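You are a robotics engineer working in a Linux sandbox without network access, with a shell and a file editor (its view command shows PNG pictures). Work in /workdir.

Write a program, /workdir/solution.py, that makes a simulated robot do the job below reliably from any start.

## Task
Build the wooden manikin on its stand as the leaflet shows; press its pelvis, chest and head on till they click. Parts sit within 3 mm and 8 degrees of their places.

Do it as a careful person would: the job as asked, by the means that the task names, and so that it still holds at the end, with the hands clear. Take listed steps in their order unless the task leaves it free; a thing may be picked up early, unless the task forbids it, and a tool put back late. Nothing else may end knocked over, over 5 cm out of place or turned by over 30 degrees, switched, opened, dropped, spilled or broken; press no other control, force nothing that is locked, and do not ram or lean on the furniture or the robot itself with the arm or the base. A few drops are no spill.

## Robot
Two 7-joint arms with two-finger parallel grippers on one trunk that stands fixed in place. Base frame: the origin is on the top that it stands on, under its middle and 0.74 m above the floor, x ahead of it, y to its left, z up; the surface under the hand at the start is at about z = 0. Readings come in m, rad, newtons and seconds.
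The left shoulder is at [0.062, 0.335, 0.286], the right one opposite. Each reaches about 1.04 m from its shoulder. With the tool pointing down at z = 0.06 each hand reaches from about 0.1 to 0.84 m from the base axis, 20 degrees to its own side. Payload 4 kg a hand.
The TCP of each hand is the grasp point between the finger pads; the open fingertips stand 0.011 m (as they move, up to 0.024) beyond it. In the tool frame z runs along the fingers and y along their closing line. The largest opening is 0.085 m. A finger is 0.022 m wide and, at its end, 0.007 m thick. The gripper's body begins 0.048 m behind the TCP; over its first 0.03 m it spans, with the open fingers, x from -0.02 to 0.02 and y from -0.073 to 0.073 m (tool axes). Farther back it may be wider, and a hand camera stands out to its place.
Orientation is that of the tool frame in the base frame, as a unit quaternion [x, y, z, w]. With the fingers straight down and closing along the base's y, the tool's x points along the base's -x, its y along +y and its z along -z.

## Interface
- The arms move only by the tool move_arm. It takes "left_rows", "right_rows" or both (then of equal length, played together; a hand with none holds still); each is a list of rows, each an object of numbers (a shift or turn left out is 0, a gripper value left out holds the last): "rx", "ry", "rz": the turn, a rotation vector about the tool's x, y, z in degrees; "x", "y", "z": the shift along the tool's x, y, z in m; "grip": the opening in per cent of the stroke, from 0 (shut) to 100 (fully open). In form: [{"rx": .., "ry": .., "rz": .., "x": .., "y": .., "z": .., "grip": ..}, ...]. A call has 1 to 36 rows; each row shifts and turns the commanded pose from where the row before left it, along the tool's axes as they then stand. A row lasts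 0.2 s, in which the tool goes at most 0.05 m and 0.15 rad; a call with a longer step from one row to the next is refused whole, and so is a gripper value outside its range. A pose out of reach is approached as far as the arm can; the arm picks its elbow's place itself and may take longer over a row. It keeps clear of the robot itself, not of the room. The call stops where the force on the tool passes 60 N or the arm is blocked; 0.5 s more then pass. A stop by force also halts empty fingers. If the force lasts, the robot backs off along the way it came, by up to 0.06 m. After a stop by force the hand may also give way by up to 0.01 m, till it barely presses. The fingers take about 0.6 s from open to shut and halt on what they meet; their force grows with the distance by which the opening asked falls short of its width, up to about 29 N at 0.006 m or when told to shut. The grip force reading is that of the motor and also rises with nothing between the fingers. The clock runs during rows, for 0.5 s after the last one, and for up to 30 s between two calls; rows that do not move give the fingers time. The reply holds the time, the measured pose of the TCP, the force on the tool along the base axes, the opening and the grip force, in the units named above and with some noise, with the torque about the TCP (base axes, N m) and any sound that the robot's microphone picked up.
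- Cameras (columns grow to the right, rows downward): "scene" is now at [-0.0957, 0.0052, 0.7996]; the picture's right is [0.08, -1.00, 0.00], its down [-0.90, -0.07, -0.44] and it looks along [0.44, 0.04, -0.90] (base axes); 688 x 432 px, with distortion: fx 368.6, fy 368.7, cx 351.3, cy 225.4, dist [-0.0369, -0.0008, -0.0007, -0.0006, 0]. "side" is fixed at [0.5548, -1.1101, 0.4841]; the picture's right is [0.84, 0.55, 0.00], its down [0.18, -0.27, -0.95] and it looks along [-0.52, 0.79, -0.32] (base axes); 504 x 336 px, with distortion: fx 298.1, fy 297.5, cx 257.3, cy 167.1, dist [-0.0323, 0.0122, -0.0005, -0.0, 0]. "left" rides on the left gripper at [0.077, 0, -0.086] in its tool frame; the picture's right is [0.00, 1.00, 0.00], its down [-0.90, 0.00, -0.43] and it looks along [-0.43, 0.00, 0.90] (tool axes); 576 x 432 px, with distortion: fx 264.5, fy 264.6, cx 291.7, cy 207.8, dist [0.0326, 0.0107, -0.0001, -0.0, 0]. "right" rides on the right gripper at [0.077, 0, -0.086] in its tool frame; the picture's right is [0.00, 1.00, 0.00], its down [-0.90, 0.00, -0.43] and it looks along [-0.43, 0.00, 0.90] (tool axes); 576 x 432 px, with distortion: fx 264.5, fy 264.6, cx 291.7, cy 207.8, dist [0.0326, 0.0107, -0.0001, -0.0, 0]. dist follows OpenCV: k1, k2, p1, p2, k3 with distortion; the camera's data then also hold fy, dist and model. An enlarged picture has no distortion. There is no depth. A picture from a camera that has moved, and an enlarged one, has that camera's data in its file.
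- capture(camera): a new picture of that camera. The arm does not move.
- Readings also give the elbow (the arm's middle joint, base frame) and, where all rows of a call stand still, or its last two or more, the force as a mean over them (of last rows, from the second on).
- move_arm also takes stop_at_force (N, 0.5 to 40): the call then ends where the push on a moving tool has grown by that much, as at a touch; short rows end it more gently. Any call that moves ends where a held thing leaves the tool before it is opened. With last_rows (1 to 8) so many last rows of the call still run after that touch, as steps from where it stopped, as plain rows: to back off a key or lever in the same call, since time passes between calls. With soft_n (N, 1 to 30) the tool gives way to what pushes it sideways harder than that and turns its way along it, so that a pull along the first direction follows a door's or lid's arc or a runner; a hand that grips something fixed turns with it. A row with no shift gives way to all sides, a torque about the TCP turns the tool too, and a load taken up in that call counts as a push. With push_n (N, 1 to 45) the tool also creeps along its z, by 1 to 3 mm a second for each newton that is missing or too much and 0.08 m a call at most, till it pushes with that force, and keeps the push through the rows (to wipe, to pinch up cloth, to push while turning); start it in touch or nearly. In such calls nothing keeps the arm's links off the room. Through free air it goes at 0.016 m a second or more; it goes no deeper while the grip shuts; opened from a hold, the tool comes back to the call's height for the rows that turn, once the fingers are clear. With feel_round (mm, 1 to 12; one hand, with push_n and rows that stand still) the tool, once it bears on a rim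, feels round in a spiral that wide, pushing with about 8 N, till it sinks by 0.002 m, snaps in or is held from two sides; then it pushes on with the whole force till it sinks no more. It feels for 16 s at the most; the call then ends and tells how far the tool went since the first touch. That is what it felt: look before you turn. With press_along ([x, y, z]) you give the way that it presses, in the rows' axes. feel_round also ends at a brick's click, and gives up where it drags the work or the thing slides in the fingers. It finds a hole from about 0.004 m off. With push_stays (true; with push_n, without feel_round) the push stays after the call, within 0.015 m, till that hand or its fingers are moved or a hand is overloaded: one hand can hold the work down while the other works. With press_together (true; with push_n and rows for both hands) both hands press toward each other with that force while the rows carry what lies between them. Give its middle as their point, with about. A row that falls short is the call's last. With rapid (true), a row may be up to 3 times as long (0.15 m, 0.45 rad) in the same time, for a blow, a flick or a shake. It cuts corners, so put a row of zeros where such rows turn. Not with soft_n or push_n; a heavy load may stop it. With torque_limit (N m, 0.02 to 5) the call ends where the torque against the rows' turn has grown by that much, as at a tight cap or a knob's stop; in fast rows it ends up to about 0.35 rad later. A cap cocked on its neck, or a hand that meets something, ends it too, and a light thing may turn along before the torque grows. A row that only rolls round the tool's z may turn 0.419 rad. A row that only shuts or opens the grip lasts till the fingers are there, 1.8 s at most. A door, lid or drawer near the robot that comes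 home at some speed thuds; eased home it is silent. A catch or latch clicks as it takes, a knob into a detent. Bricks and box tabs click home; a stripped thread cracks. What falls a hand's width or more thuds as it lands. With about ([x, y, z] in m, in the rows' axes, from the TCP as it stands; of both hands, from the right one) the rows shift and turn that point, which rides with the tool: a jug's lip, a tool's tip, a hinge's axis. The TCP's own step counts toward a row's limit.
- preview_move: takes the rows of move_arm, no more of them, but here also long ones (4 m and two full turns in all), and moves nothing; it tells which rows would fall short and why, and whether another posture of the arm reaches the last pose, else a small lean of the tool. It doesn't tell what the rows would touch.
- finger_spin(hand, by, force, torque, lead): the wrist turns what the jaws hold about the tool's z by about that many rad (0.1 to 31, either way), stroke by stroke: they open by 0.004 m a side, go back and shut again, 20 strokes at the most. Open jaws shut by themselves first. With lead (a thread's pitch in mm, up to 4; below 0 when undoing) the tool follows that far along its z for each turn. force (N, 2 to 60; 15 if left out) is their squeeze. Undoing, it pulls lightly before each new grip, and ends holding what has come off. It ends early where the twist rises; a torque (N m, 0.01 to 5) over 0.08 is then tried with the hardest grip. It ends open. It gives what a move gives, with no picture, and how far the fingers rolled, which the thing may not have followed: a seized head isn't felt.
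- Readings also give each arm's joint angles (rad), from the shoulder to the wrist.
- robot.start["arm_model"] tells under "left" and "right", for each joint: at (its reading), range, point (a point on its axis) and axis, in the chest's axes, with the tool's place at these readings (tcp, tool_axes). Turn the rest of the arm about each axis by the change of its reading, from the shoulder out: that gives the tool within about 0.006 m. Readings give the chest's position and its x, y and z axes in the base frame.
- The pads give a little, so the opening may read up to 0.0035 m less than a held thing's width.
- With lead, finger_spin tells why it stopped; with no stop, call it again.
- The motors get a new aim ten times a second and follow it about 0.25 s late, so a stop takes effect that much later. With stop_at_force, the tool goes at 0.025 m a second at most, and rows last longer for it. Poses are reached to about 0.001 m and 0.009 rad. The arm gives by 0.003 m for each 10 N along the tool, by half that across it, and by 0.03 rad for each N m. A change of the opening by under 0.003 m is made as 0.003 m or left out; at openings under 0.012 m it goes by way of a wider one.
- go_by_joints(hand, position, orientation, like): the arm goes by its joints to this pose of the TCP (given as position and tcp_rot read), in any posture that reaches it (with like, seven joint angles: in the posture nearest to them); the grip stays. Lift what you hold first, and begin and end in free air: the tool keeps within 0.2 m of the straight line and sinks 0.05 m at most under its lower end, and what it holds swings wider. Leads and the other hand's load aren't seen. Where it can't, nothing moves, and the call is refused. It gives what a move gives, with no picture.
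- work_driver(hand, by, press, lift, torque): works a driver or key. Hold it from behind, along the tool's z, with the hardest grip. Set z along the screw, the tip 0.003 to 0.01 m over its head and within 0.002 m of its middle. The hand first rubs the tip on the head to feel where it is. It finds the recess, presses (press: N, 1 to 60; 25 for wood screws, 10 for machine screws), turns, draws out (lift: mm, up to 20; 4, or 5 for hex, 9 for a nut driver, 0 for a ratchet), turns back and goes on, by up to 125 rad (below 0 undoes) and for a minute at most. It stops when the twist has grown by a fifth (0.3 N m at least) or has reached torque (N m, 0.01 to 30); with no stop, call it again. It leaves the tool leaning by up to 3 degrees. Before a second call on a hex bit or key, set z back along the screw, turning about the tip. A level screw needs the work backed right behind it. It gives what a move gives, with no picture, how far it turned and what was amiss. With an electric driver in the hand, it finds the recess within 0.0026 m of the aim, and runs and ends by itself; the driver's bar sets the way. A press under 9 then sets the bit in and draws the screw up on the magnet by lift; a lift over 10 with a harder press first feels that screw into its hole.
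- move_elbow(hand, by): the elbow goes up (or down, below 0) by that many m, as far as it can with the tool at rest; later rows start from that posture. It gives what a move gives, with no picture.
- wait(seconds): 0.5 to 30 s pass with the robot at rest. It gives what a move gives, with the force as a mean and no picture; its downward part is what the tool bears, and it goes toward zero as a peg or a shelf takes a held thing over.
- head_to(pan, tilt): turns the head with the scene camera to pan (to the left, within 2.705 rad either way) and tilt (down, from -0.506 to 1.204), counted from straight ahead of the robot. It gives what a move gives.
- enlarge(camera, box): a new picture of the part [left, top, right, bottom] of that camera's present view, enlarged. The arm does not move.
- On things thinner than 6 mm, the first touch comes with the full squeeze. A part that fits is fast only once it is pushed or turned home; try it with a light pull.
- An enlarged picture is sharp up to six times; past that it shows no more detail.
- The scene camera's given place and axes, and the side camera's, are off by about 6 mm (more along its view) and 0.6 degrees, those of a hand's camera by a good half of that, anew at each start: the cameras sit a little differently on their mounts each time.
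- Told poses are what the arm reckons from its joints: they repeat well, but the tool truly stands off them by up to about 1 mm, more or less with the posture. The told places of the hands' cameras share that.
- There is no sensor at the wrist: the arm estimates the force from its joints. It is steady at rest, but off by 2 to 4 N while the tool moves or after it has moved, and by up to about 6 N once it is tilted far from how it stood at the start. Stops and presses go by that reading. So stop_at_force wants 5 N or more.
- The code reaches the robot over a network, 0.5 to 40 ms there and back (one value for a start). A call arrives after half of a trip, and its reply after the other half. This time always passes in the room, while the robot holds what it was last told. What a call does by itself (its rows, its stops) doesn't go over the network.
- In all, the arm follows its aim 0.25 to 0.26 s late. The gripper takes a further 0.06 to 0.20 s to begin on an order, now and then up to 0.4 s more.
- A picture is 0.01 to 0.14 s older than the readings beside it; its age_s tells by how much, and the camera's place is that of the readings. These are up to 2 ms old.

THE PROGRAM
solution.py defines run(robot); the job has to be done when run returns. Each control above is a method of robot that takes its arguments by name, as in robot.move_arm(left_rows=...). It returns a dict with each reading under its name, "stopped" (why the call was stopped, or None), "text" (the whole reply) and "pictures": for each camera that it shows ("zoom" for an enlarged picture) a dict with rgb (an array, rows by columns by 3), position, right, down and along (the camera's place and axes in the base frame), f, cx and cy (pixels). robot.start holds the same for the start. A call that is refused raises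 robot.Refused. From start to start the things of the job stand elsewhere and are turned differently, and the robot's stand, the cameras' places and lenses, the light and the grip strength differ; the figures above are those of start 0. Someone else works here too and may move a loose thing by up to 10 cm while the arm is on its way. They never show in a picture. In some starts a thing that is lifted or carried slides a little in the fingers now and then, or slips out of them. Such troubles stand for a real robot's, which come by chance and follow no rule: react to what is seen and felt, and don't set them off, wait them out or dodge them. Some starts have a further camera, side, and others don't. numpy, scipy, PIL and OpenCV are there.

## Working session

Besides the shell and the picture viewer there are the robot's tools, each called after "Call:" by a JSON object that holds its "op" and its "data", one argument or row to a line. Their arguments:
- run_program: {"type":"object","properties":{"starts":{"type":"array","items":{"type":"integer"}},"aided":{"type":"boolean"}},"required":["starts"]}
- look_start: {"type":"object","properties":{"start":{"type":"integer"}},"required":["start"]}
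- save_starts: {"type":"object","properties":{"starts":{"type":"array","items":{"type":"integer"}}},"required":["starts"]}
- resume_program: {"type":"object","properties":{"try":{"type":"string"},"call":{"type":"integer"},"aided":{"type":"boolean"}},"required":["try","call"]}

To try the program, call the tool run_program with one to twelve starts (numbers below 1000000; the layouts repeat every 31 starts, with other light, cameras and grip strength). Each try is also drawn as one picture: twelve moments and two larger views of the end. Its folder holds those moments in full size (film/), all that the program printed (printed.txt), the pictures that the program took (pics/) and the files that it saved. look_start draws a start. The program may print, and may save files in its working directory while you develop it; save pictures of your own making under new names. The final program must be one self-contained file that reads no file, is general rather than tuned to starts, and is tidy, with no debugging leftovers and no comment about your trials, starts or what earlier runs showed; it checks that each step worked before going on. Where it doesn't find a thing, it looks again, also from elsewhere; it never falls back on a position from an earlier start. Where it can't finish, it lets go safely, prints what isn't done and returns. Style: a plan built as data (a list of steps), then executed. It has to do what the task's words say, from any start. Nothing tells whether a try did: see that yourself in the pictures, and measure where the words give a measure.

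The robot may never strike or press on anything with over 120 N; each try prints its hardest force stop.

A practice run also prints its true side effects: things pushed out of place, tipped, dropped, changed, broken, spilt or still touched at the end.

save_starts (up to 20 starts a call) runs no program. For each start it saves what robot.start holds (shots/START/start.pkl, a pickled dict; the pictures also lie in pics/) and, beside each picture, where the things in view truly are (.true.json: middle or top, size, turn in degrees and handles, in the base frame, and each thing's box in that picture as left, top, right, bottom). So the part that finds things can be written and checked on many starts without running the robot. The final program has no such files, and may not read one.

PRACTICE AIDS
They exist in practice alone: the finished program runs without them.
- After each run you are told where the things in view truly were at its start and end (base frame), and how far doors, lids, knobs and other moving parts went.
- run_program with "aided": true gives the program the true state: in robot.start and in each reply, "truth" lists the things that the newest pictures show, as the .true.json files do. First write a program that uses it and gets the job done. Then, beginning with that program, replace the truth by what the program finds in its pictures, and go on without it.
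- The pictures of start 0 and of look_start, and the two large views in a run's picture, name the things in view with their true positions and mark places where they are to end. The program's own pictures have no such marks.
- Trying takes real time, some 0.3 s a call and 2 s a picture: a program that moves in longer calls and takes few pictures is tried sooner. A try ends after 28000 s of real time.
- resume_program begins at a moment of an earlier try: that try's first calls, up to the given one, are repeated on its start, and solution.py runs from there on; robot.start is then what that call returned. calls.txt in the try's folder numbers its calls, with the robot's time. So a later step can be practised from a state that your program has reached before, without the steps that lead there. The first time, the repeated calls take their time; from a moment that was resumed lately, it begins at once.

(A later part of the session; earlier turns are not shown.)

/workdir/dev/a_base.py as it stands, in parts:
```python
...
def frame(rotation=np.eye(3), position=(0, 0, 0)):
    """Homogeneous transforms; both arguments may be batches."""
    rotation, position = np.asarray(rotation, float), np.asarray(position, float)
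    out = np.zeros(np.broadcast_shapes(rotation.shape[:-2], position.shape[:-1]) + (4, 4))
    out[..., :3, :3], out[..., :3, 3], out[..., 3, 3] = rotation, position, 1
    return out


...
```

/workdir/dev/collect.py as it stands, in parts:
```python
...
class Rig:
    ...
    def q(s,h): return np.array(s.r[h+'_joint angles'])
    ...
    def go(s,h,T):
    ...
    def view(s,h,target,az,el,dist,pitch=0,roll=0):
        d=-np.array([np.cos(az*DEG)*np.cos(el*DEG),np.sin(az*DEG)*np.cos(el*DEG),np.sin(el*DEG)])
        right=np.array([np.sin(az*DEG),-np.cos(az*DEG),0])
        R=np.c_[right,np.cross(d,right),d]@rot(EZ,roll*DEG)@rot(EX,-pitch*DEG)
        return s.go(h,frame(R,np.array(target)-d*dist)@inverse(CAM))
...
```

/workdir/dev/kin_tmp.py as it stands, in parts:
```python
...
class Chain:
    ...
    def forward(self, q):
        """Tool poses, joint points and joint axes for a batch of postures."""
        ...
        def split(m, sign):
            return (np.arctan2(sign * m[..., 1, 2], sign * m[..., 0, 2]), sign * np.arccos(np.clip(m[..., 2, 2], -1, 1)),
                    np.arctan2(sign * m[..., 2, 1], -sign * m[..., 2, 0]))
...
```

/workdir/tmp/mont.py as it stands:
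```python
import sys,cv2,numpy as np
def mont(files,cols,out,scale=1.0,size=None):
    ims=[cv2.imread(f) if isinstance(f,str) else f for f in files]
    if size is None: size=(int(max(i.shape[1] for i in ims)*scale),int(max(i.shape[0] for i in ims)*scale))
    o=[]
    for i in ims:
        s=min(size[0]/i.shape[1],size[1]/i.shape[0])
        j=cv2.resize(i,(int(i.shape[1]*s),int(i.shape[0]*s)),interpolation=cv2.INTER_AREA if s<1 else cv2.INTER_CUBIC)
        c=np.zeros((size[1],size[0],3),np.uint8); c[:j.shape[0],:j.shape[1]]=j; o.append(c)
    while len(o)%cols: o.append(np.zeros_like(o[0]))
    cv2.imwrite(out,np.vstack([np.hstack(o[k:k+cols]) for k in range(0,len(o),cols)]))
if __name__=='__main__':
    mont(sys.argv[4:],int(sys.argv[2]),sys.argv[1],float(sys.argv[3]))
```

Call:
{"op": "run_program", "data": {
  "starts": [0],
  "aided": true
}}

```text
start 0: the program ran to its end; ended at 284 s after 187 calls; force stops 3, the hardest at 76 N; side effects: none; picture: runs/005_start0/film.png
truly, at the start (base frame, m): manikin foot middle [0.119, 0.218, 0.016], turned -93.0 degrees; manikin shin middle [0.16, 0.354, 0.036], turned 27.0 degrees; manikin thigh middle [0.436, 0.01, 0.036], turned 178.0 degrees; manikin foot middle [0.252, -0.178, 0.03], turned -100.0 degrees; manikin shin middle [0.375, -0.266, 0.036], turned -169.0 degrees; manikin thigh middle [0.138, -0.178, 0.036], turned -170.0 degrees; manikin waist middle [0.163, 0.005, 0.009], turned -112.0 degrees; manikin upper arm middle [0.43, 0.202, 0.008], turned -179.0 degrees; manikin forearm middle [0.27, -0.145, 0.052], turned -93.0 degrees; manikin upper arm middle [0.233, -0.308, 0.008], turned 137.0 degrees; manikin forearm middle [0.267, -0.215, 0.052], turned -93.0 degrees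; manikin pelvis middle [0.287, 0.236, 0.027], turned 97.0 degrees; manikin chest middle [0.431, -0.255, 0.017], turned -97.0 degrees; manikin head middle [0.343, 0.394, 0.014], turned 33.0 degrees; manikin leaflet middle [0.597, 0.043, 0.133], turned -90.0 degrees; ball and cone sketch middle [0.41, -0.63, 0.053], turned -90.0 degrees
truly, at the end (base frame, m): manikin foot middle [0.119, 0.218, 0.016], turned -93.0 degrees; manikin shin middle [0.16, 0.354, 0.036], turned 27.0 degrees; manikin thigh middle [0.436, 0.01, 0.036], turned 178.0 degrees; manikin foot middle [0.252, -0.178, 0.03], turned -100.0 degrees; manikin shin middle [0.375, -0.266, 0.036], turned -169.0 degrees; manikin thigh middle [0.138, -0.178, 0.036], turned -170.0 degrees; manikin waist middle [0.163, 0.005, 0.009], turned -112.0 degrees; manikin upper arm middle [0.43, 0.202, 0.008], turned -179.0 degrees; manikin forearm middle [0.27, -0.145, 0.052], turned -93.0 degrees; manikin upper arm middle [0.233, -0.308, 0.008], turned 137.0 degrees; manikin forearm middle [0.267, -0.215, 0.052], turned -93.0 degrees; manikin pelvis middle [0.287, 0.236, 0.027], turned 97.0 degrees; manikin chest middle [0.431, -0.255, 0.017], turned -97.0 degrees; manikin head middle [0.343, 0.394, 0.014], turned 33.0 degrees; window mount middle [0.37, -0.63, 0.053], turned -90.0 degrees; acrylic pane middle [0.33, -0.63, 0.053], turned -90.0 degrees
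4 -0.2 -2.9]
right 75.3 None dq 0.002 [-0.1  0.3 -0.1  0.8  0.2  1.5]
right 78.3 None dq 0.045 [-0.4  0.4  0.1 -0.7  1.2  1.4]
right 81.7 None dq 0.013 [-0.  -0.6  0.1 -3.1 -0.9  1.1]
right 83.8 None dq 0.025 [-0.4  0.  -0.2 -0.8 -1.1  3.2]
right 90.0 None dq 0.025 [ 0.1 -0.4  0.1  2.9 -2.8  4.6]
right 92.9 None dq 0.004 [ 0.2  0.1 -0.  -0.6 -0.7  5. ]
foot 15
right 97.0 None dq 0.008 [-0.4  0.5 -0.3 -0.2 -3.5  2. ]
right 104.7 None dq 0.015 [-0.2 -0.2  0.1 -2.   3.7 -4.7]
no path
right 111.6 None dq 0.028 [ 0.5 -0.3  0.2 -1.   1.1 -0.8]
right 117.3 None dq 0.005 [ 0.4 -0.4  0.1  1.3 -3.8  0.8]
right 125.4 None dq 0.027 [ 0.6 -0.2  0.1  0.8  1.2  3.9]
no path
no path
right 132.7 None dq 0.029 [-0.3 -0.2 -0.2 -5.2 -1.1  0. ]
right 136.0 None dq 0.034 [-0.4 -0.2 -0.4 -2.9  1.5 -1.6]
right 139.6 None dq 0.032 [ 0.2  0.2  0.2  0.4  0.2 -2.7]
right 145.0 None dq 0.227 [-0.2  0.4  0.1  4.3 -2.4 -0.5]
right 149.4 None dq 0.029 [ 0.  -0.1  0.4 -4.   2.6 -1.7]
right 153.7 None dq 0.032 [-0.1  0.3  0.5 -2.  -2.5 -4.1]
right 157.4 None dq 0.025 [ 0.   0.1 -0.2  0.2  5.4 -1.7]
no path
no path
right 166.2 None dq 0.051 [-0.4  0.6  0.1  1.9  0.  -3.9]
right 172.5 None dq 0.047 [-0.4 -0.1 -0.3 -4.4  0.   0.9]
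right 177.6 None dq 0.098 [ 0.2 -0.1  0.3  2.1 -1.6 -3.6]
right 181.2 None dq 0.028 [ 0.1 -0.4 -0.2 -0.1  2.6 -0.1]
chest 11
right 187.8 None dq 0.044 [-0.1  0.4 -0.3 -2.7  1.4  2.4]
right 192.8 None dq 0.052 [-0.1  0.  -0.3  0.5 -2.   2.4]
right 202.3 None dq 0.013 [-0.4  0.4  0.4  3.9 -5.1 -0.8]
right 205.0 None dq 0.004 [-0.   0.3  0.   2.6 -2.4  1.6]
right 207.5 None dq 0.029 [-0.1  0.2  0.6  2.5  3.6  5.7]
right 213.0 None dq 0.05 [ 0.4  0.   0.3 -3.4  0.7  1. ]
right 216.3 None dq 0.011 [-0.2 -0.5 -0.1  4.2 -3.2  1.7]
right 219.8 None dq 0.012 [-0.3 -0.5 -0.4  0.   4.2  0. ]
right 222.8 None dq 0.012 [ 0.  -0.2  0.1  0.9 -2.6 -0.6]
right 225.7 None dq 0.008 [ 0.2 -0.2 -0.4 -4.2 -2.8 -1.4]
upper 10
right 237.7 None dq 0.02 [-0.3  0.4 -0.2 -2.   4.   4. ]
left 244.5 None dq 0.041 [ 0.2 -0.1  0.3 -0.8 -1.8  3.2]
left 250.4 None dq 0.031 [-0.2  0.4 -0.1 -1.  -0.8 -0.2]
right 258.9 None dq 0.011 [ 0.2  0.3 -0.2 -1.4  4.2 -1.4]
left 260.7 None dq 0.031 [-0.   0.2  0.1 -1.  -0.8 -0.2]
right 267.0 None dq 0.027 [ 0.1 -0.1  0.  -2.   0.  -4. ]
left 268.8 None dq 0.031 [-0.   0.2  0.1 -1.  -0.8 -0.2]
right 275.9 None dq 0.041 [-0.2 -0.6  0.2  5.   2.6  1.4]
left 279.2 None dq 0.015 [-0.1 -0.1 -0.2 -3.3 -4.3  1.1]
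left 282.4 None dq 0.056 [ 0.6 -0.1 -0.3 -3.9  4.2 -2. ]
```

```bash
cd /workdir; cat > tmp/show.py <<'E'
import sys,pickle,cv2,numpy as np
sys.path.insert(0,'/workdir/tmp')
from mont import mont
L=pickle.load(open(sys.argv[1]+'/log.pkl','rb'))
tags=sys.argv[2].split(',')
ims=[]
for i,e in enumerate(L):
    if e['tag'] in tags:
        im=e['pic']['rgb'][:,:,::-1].copy()
        if len(sys.argv)>5: im=im[:,68:508].copy()
        cv2.putText(im,str(i),(5,25),0,0.8,(0,0,255),2); ims.append(im)
mont(ims,int(sys.argv[3]),'/workdir/tmp/m.png',float(sys.argv[4]))
E
python3 tmp/show.py runs/005_start0 hand,mast 3 1
```

```text
(no output)
```

View /workdir/tmp/m.png

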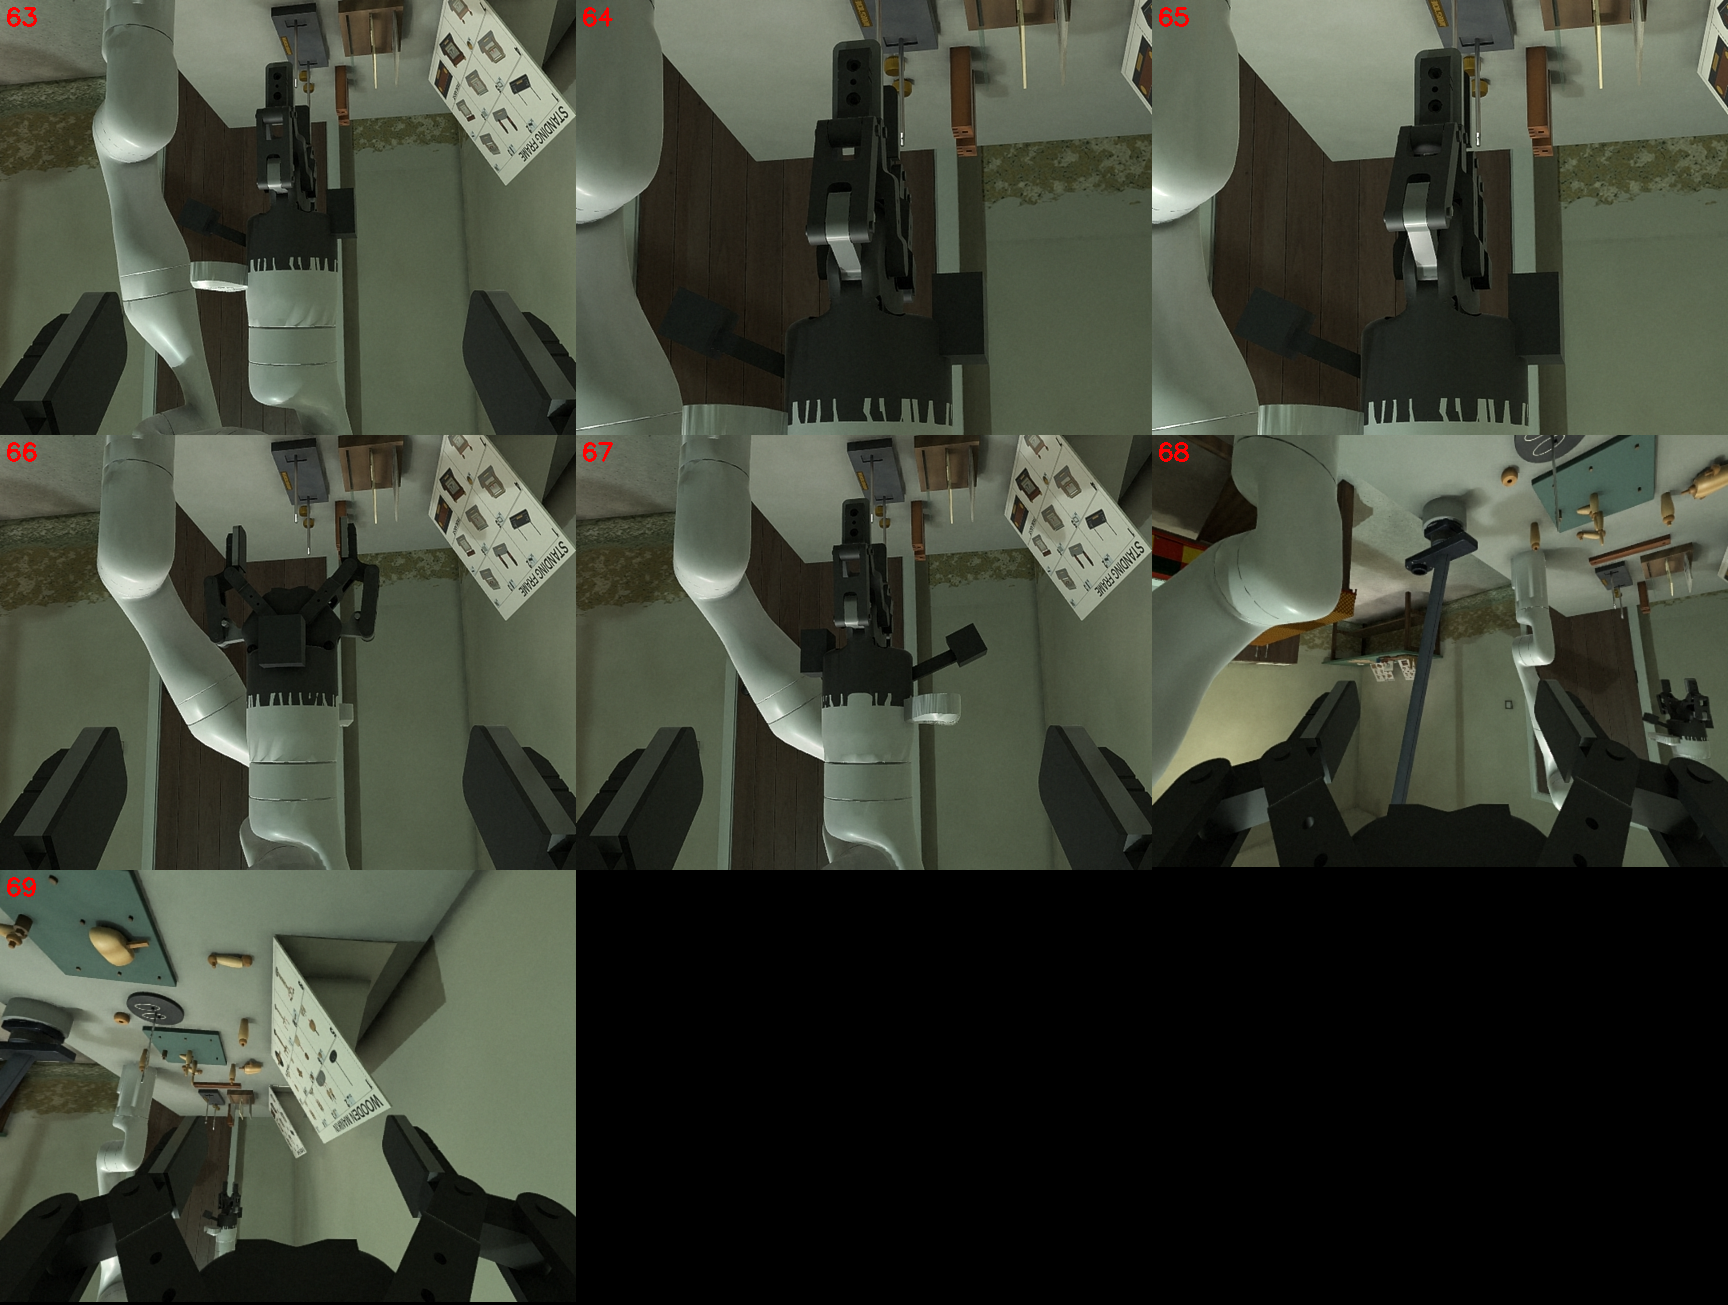

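```bash
cd /workdir; grep -v None runs/005_start0/printed.txt | grep -v "no path" | cut -c1-400; head -24 runs/005_start0/printed.txt | cut -c1-100; python3 tmp/show.py runs/005_start0 foot 5 0.85 c
```

```text
right 10.2 stopped (right hand): the force on the tool passed its limit at 76 N (the readings are from after the stop); the commanded pose is now the measured one dq 0.802 [-126.  -124.1 -189.1  -49.4  565.3   96.5]
right 12.4 stopped (right hand): the force on the tool passed its limit at 62 N (the readings are from after the stop); the commanded pose is now the measured one dq 2.004 [  276.4  -321.9     9.   -135.9 -1029.8   383.4]
refused 344960116 is not a number from 0 to 576
right 15.9 stopped (right hand): the force on the tool passed its limit at 60 N (the readings are from after the stop); the commanded pose is now the measured one dq 0.718 [   5.4  -66.2  -27.1 -172.9  -34.8  156.2]
refused it found no way there; nothing moved
refused it found no way there; nothing moved
refused it found no way there; nothing moved
refused it found no way there; nothing moved
refused it found no way there; nothing moved
refused it found no way there; nothing moved
refused it found no way there; nothing moved
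refused it found no way there; nothing moved
foot 15
chest 11
upper 10
left 6.2 None dq 0.021 [ 0.4 -0.3  0.1 -3.8 -1.2 -1.4]
right 10.2 stopped (right hand): the force on the tool passed its limit at 76 N (the readings are fr
right 12.4 stopped (right hand): the force on the tool passed its limit at 62 N (the readings are fr
refused 344960116 is not a number from 0 to 576
right 15.9 stopped (right hand): the force on the tool passed its limit at 60 N (the readings are fr
refused it found no way there; nothing moved
refused it found no way there; nothing moved
refused it found no way there; nothing moved
refused it found no way there; nothing moved
refused it found no way there; nothing moved
refused it found no way there; nothing moved
refused it found no way there; nothing moved
refused it found no way there; nothing moved
right 19.4 None dq 0.017 [-0.7 -0.3 -0.1 -3.7  1.  -1.5]
right 22.4 None dq 0.014 [-0.4 -0.3 -0.4 -0.2 -2.3  2. ]
right 27.6 None dq 0.026 [-0.1 -0.2 -0.1 -0.   2.2 -2.3]
right 36.5 None dq 0.01 [ 0.4  0.1 -0.3  2.  -0.8 -0.4]
right 39.5 None dq 0.011 [-0.4 -0.1 -0.3  2.6 -2.4  1.6]
right 42.4 None dq 0.004 [-0.4 -0.1 -0.3  2.2  0.3  3.5]
right 48.1 None dq 0.067 [-0.4  0.1  0.2 -2.3  3.9 -1.8]
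right 52.7 None dq 0.053 [-0.4  0.   0.  -0.5 -2.1 -0.7]
right 56.8 None dq 0.038 [ 0.4  0.1 -0.   2.2  1.9 -0.4]
right 65.3 None dq 0.07 [ 0.   0.3  0.2 -3.5  2.8  4.4]
right 68.8 None dq 0.031 [ 0.2 -0.1 -0.6  1.3  2.5 -1.5]
```

View /workdir/tmp/m.png

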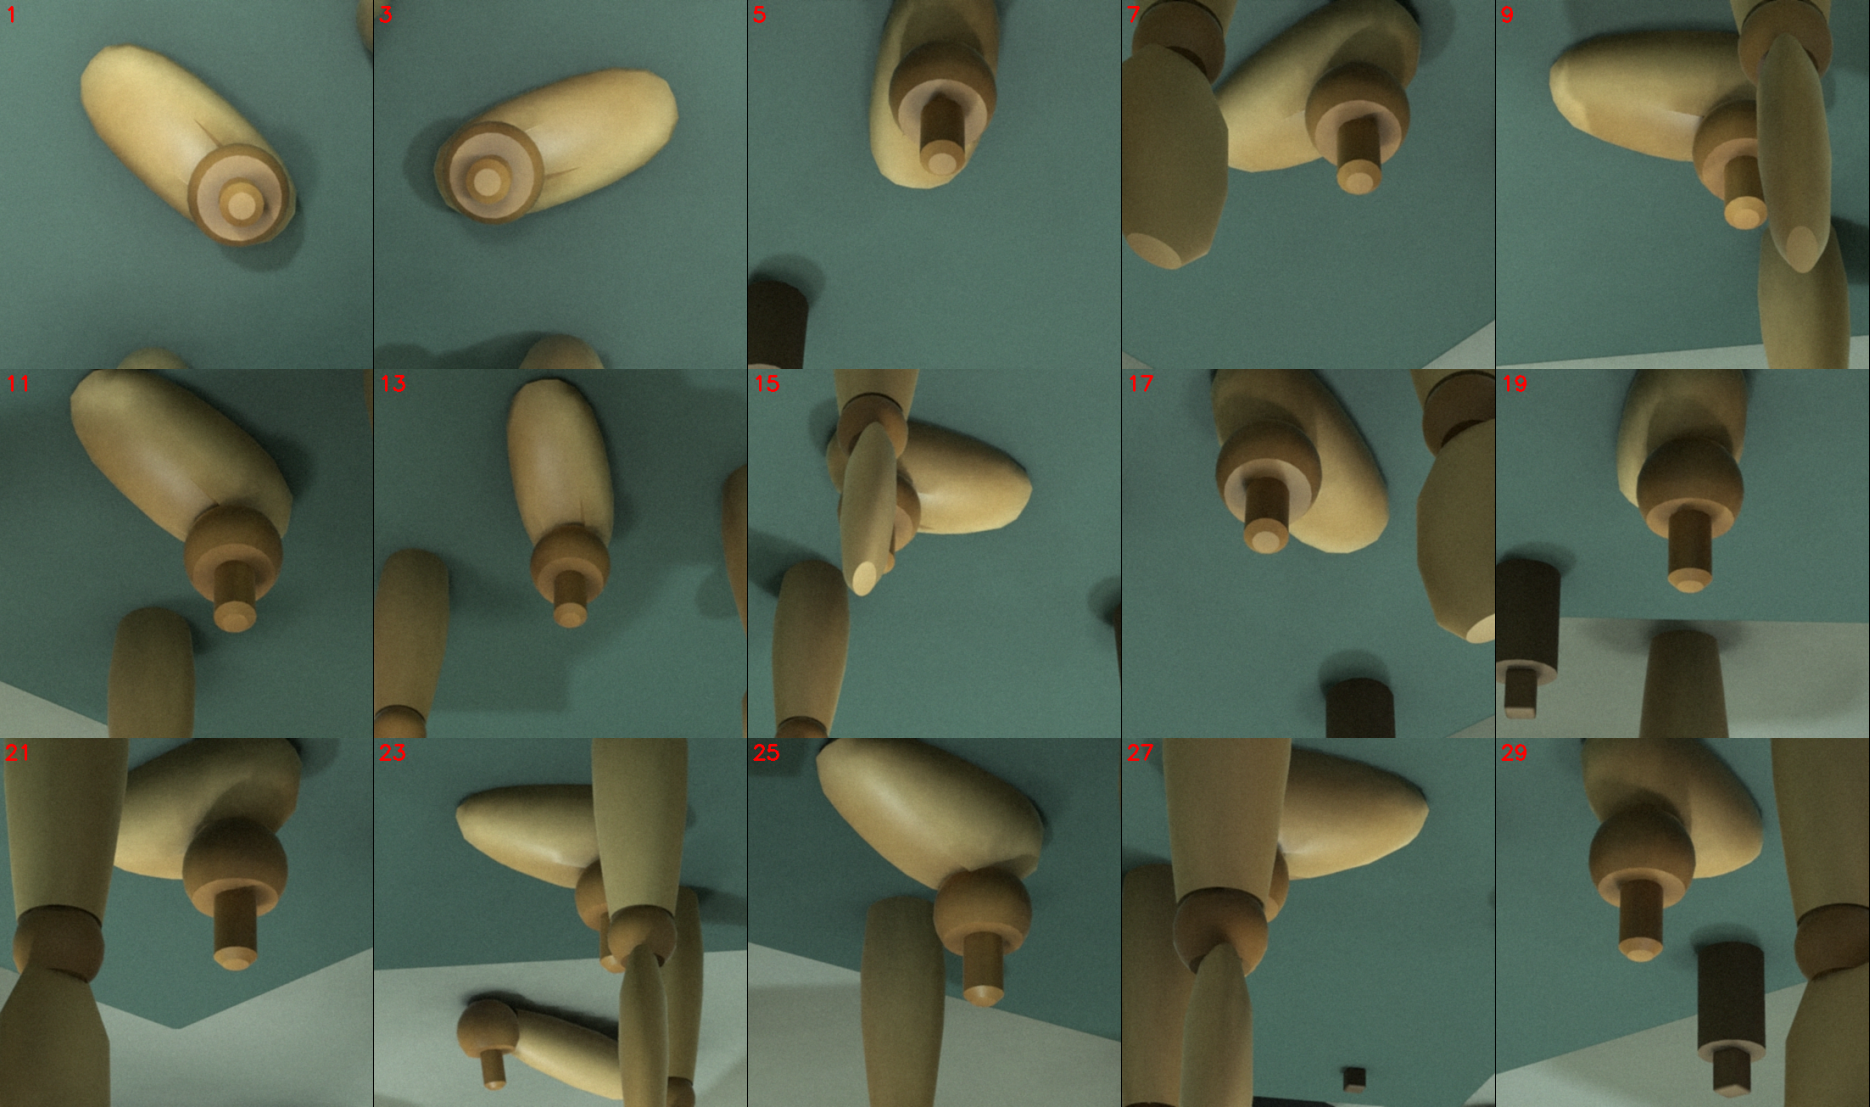

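```bash
cd /workdir; head -8 runs/005_start0/calls.txt; cat > tmp/t1.py <<'E'
import sys,json,pickle
sys.path.insert(0,'/workdir/dev')
from collect import *
class Fake:
    class Refused(Exception): pass
    start=pickle.load(open('shots/0/start.pkl','rb'))
    def go_by_joints(s,hand,position,orientation,like):
        q0=g.q(hand); Q=np.linspace(q0,like,8); T,P,_=g.ch[hand].forward(Q)
        print(hand);print(np.c_[Q,T[:,:3,3],T[:,:3,2],P[:,3]])
        r=dict(g.r); r[hand+'_joint angles']=like; r[hand+'_position']=position; r[hand+'_tcp_rot']=orientation; return r
    def wait(s,seconds): return g.r
things=json.load(open('/workdir/shots/0/pics/000_scene.true.json'))['things'][:15]
g=Rig(Fake(),things,[0.25,0.04])
g.go('left',frame(rot(EZ,0.6)@rot(EY,np.pi),[0.3,0.65,0.35]))
g.view('right',[0.46,0.04,0.05],180,80,0.4,12)
E
python3 tmp/t1.py; python3 - <<'E'
import pickle
L=pickle.load(open('/workdir/runs/005_start0/log.pkl','rb'))
print({k:v for k,v in L[0]['r'].items() if k.startswith('right')})
E
ls runs/005_start0/film
```

```text
1 6.2 s go_by_joints
2 7.2 s wait
3 10.2 s go_by_joints
4 12.4 s go_by_joints
5 13.4 s wait
6 13.5 s capture
7 15.9 s go_by_joints
8 19.4 s go_by_joints
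left
[[ 0.382  0.475 -0.353  1.408  0.164  1.288  2.396  0.456  0.054  0.265 -0.001 -0.001 -1.     0.239  0.264  0.661]
 [ 0.075  0.482 -0.501  1.415  0.214  1.33   2.475  0.491  0.147  0.269 -0.032 -0.001 -0.999  0.253  0.322  0.66 ]
 [-0.232  0.49  -0.65   1.421  0.265  1.372  2.555  0.507  0.244  0.277 -0.052 -0.011 -0.999  0.248  0.381  0.659]
 [-0.539  0.497 -0.798  1.428  0.315  1.414  2.634  0.503  0.341  0.287 -0.058 -0.026 -0.998  0.225  0.437  0.658]
 [-0.846  0.504 -0.946  1.434  0.366  1.456  2.714  0.478  0.434  0.3   -0.051 -0.037 -0.998  0.186  0.484  0.657]
 [-1.153  0.512 -1.094  1.441  0.416  1.498  2.793  0.435  0.519  0.315 -0.035 -0.039 -0.999  0.134  0.517  0.655]
 [-1.46   0.519 -1.243  1.447  0.467  1.54   2.873  0.375  0.592  0.331 -0.015 -0.027 -1.     0.073  0.533  0.654]
 [-1.767  0.526 -1.391  1.454  0.517  1.582  2.952  0.3    0.65   0.35  -0.     0.    -1.     0.01   0.53   0.653]]
left 0.0 None dq 0.0 [ 0.  0.  0.  0.  0. -0.]
right
[[ 0.494  0.403  1.037  1.676 -0.363  1.272 -2.527  0.462 -0.424  0.266  0.     0.002 -1.     0.214 -0.257  0.671]
 [ 0.497  0.419  0.94   1.618 -0.556  1.07  -2.359  0.571 -0.376  0.28   0.277  0.053 -0.959  0.219 -0.253  0.668]
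 [ 0.5    0.436  0.843  1.561 -0.75   0.868 -2.192  0.665 -0.32   0.316  0.517  0.122 -0.847  0.223 -0.249  0.665]
 [ 0.503  0.452  0.746  1.503 -0.943  0.666 -2.024  0.74  -0.266  0.367  0.706  0.18  -0.685  0.228 -0.246  0.662]
 [ 0.506  0.468  0.65   1.445 -1.137  0.464 -1.856  0.793 -0.222  0.425  0.839  0.205 -0.505  0.232 -0.242  0.66 ]
 [ 0.509  0.484  0.553  1.388 -1.33   0.262 -1.689  0.828 -0.191  0.478  0.922  0.182 -0.341  0.237 -0.239  0.657]
 [ 0.512  0.501  0.456  1.33  -1.524  0.06  -1.521  0.847 -0.175  0.517  0.968  0.116 -0.224  0.241 -0.235  0.654]
 [ 0.515  0.517  0.359  1.273 -1.717 -0.142 -1.354  0.853 -0.168  0.535  0.983  0.022 -0.181  0.246 -0.232  0.651]]
right 0.0 None dq 0.0 [ 0.  0.  0.  0. -0. -0.]
right
[[ 0.515  0.517  0.359  1.273 -1.717 -0.142 -1.354  0.853 -0.168  0.535  0.983  0.022 -0.181  0.246 -0.232  0.651]
 [ 0.507  0.545  0.207  1.206 -1.865 -0.375 -1.298  0.848 -0.148  0.523  0.973 -0.065 -0.223  0.254 -0.228  0.645]
 [ 0.499  0.572  0.056  1.139 -2.012 -0.608 -1.242  0.829 -0.126  0.49   0.931 -0.133 -0.34   0.263 -0.226  0.639]
 [ 0.492  0.6   -0.096  1.073 -2.16  -0.841 -1.186  0.792 -0.097  0.445  0.844 -0.162 -0.511  0.272 -0.223  0.633]
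 [ 0.484  0.627 -0.248  1.006 -2.308 -1.074 -1.13   0.734 -0.061  0.397  0.699 -0.146 -0.7    0.28  -0.221  0.627]
 [ 0.476  0.655 -0.4    0.939 -2.455 -1.307 -1.074  0.656 -0.02   0.359  0.49  -0.096 -0.866  0.289 -0.219  0.621]
 [ 0.468  0.683 -0.551  0.873 -2.603 -1.54  -1.018  0.562  0.017  0.343  0.228 -0.037 -0.973  0.298 -0.217  0.614]
 [ 0.461  0.71  -0.703  0.806 -2.75  -1.772 -0.963  0.462  0.04   0.353 -0.06   0.    -0.998  0.306 -0.216  0.608]]
right 0.0 None dq 0.0 [ 0.  0.  0. -0. -0. -0.]
{'right_position': [0.7389, -0.2823, 0.3623], 'right_tcp_rot': [-0.182, 0.865, -0.07, 0.463], 'right_contact_force': [-12.9, 5.8, 5.7], 'right_mean force': [-12.99, 5.71, 5.67], 'right_torque': [-0.75, 0.17, -0.34], 'right_finger_gap': 0.0821, 'right_grip_force': 0.1, 'right_joint angles': [0.501, 0.382, 0.59, 1.714, -1.105, 0.234, -1.805], 'right_elbow': [0.2038, -0.2592, 0.6751]}
00_0s.png
01_19s.png
02_42s.png
03_65s.png
04_84s.png
05_105s.png
06_125s.png
07_149s.png
08_178s.png
09_213s.png
10_250s.png
11_284s.png
```

```bash
cd /workdir; cat > tmp/show2.py <<'E'
import sys,pickle,cv2,numpy as np
sys.path.insert(0,'/workdir/tmp')
from mont import mont
ims=[]
for spec in sys.argv[3:]:
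    run,idx=spec.split(':')
    L=pickle.load(open(f'/workdir/runs/{run}_start0/log.pkl','rb'))
    for i in idx.split(','):
        im=L[int(i)]['pic']['rgb'][:,:,::-1].copy()[:,68:508].copy()
        im=np.clip(im*1.3,0,255).astype(np.uint8)
        cv2.putText(im,i,(5,25),0,0.8,(0,0,255),2); ims.append(im)
mont(ims,int(sys.argv[1]),'/workdir/tmp/m.png',float(sys.argv[2]))
E
python3 - <<'E'
import pickle,numpy as np
for r in ('004','005'):
    L=pickle.load(open(f'/workdir/runs/{r}_start0/log.pkl','rb'))
    d={}
    for i,e in enumerate(L):
        a=e['pic']['along']; d.setdefault(e['tag'],[]).append(f"{i}({np.degrees(np.arctan2(-a[1],-a[0]))%360:.0f},{np.degrees(np.arcsin(-a[2])):.0f})")
    for k,v in d.items(): print(r,k,' '.join(v))
E
```

```text
004 cal 0(180,68) 2(150,53) 4(210,48) 6(120,58) 8(240,63) 10(90,63) 12(270,58) 14(180,38)
004 calz 1(180,68) 3(150,53) 5(210,48) 7(120,58) 9(240,63) 11(90,63) 13(270,58) 15(180,38)
004 stand 16(360,75) 17(119,75) 18(240,75) 19(0,40) 20(40,40) 21(80,40) 22(160,40) 23(200,40) 24(240,40) 25(280,40) 26(320,40) 27(40,15) 28(80,15)
004 thigh 29(1,75) 30(121,75) 31(241,75) 32(40,40) 33(80,40) 34(120,40) 35(160,40) 36(200,40) 37(240,40) 38(280,40) 39(200,15) 40(240,15)
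004 upper 41(1,75) 42(119,75) 43(40,40) 44(80,40) 45(120,40) 46(200,40) 47(240,40) 48(280,40) 49(240,15) 50(280,15)
004 waist 51(0,75) 52(119,75) 53(240,40) 54(280,40) 55(320,40) 56(360,15) 57(40,15) 58(320,15)
004 pelvis 59(120,75) 60(241,75) 61(360,40) 62(40,40) 63(80,40) 64(240,40) 65(280,40) 66(320,40) 67(40,15) 68(80,15) 69(320,15)
004 head 70(0,75) 71(120,75) 72(240,75) 73(360,40) 74(40,40) 75(80,40) 76(120,40) 77(280,40) 78(320,40) 79(360,15) 80(40,15) 81(80,15) 82(120,15) 83(240,15) 84(280,15)
005 cal 0(192,10)
005 foot 1(120,75) 3(240,75) 5(360,40) 7(40,40) 9(80,40) 11(120,40) 13(160,40) 15(280,40) 17(320,40) 19(360,18) 21(40,18) 23(80,18) 25(120,18) 27(280,18) 29(320,18)
005 forearm 2(120,75) 4(240,75) 6(360,40) 8(40,40) 10(80,40) 12(120,40) 14(160,40) 16(280,40) 18(320,40) 20(360,18) 22(40,18) 24(80,18) 26(120,18) 28(280,18) 30(320,18)
005 chest 31(360,75) 33(119,75) 35(240,75) 37(0,40) 39(120,40) 41(160,40) 43(240,40) 45(280,40) 47(320,40) 49(120,18) 51(240,18)
005 shin 32(360,75) 34(119,75) 36(240,75) 38(0,40) 40(120,40) 42(160,40) 44(240,40) 46(280,40) 48(320,40) 50(120,18) 52(240,18)
005 upper 53(119,75) 54(240,75) 55(360,40) 56(40,40) 57(80,40) 58(280,40) 59(320,40) 60(360,18) 61(40,18) 62(80,18)
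005 hand 63(80,10) 64(80,10) 65(80,10) 66(80,10) 67(80,10)
005 mast 68(50,10) 69(95,20)
```

```bash
cd /workdir; python3 tmp/show2.py 5 0.9 005:31,37,41,45,49,53,57,60,61,62 004:59,61,64,67,69,49,50,41,46,28
```

```text
(no output)
```

View /workdir/tmp/m.png

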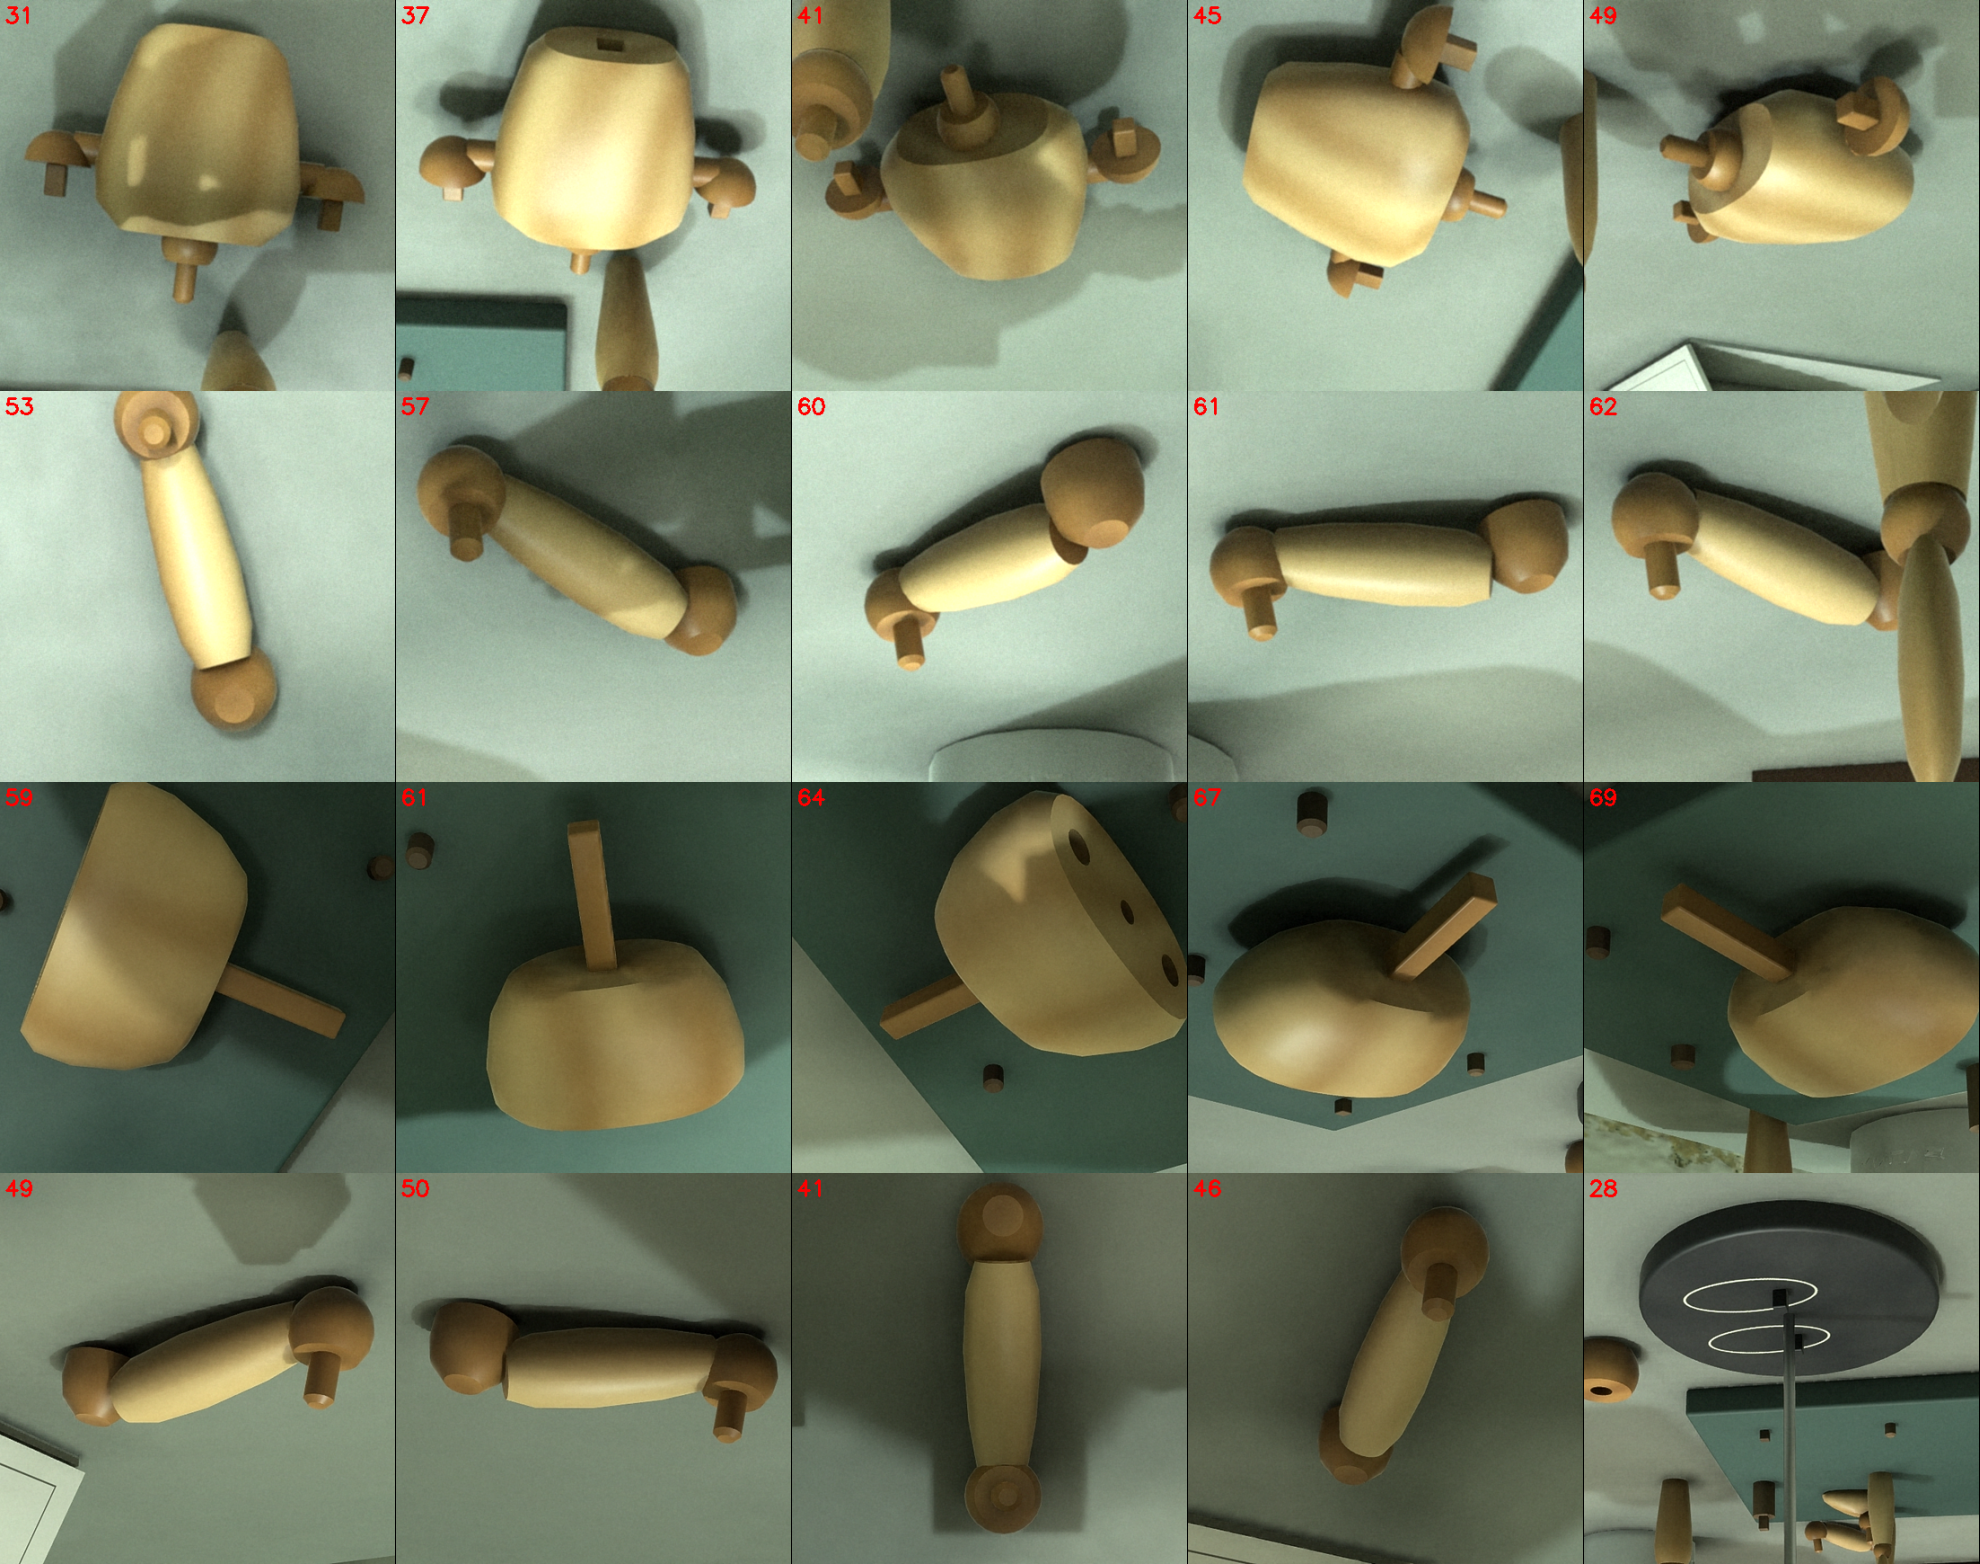

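```bash
cd /workdir; python3 tmp/show2.py 5 0.8 004:29,35,39,40,16,51,54,56,57,22,70,74,79,81,84 005:52,44,2,26,28
```

```text
(no output)
```

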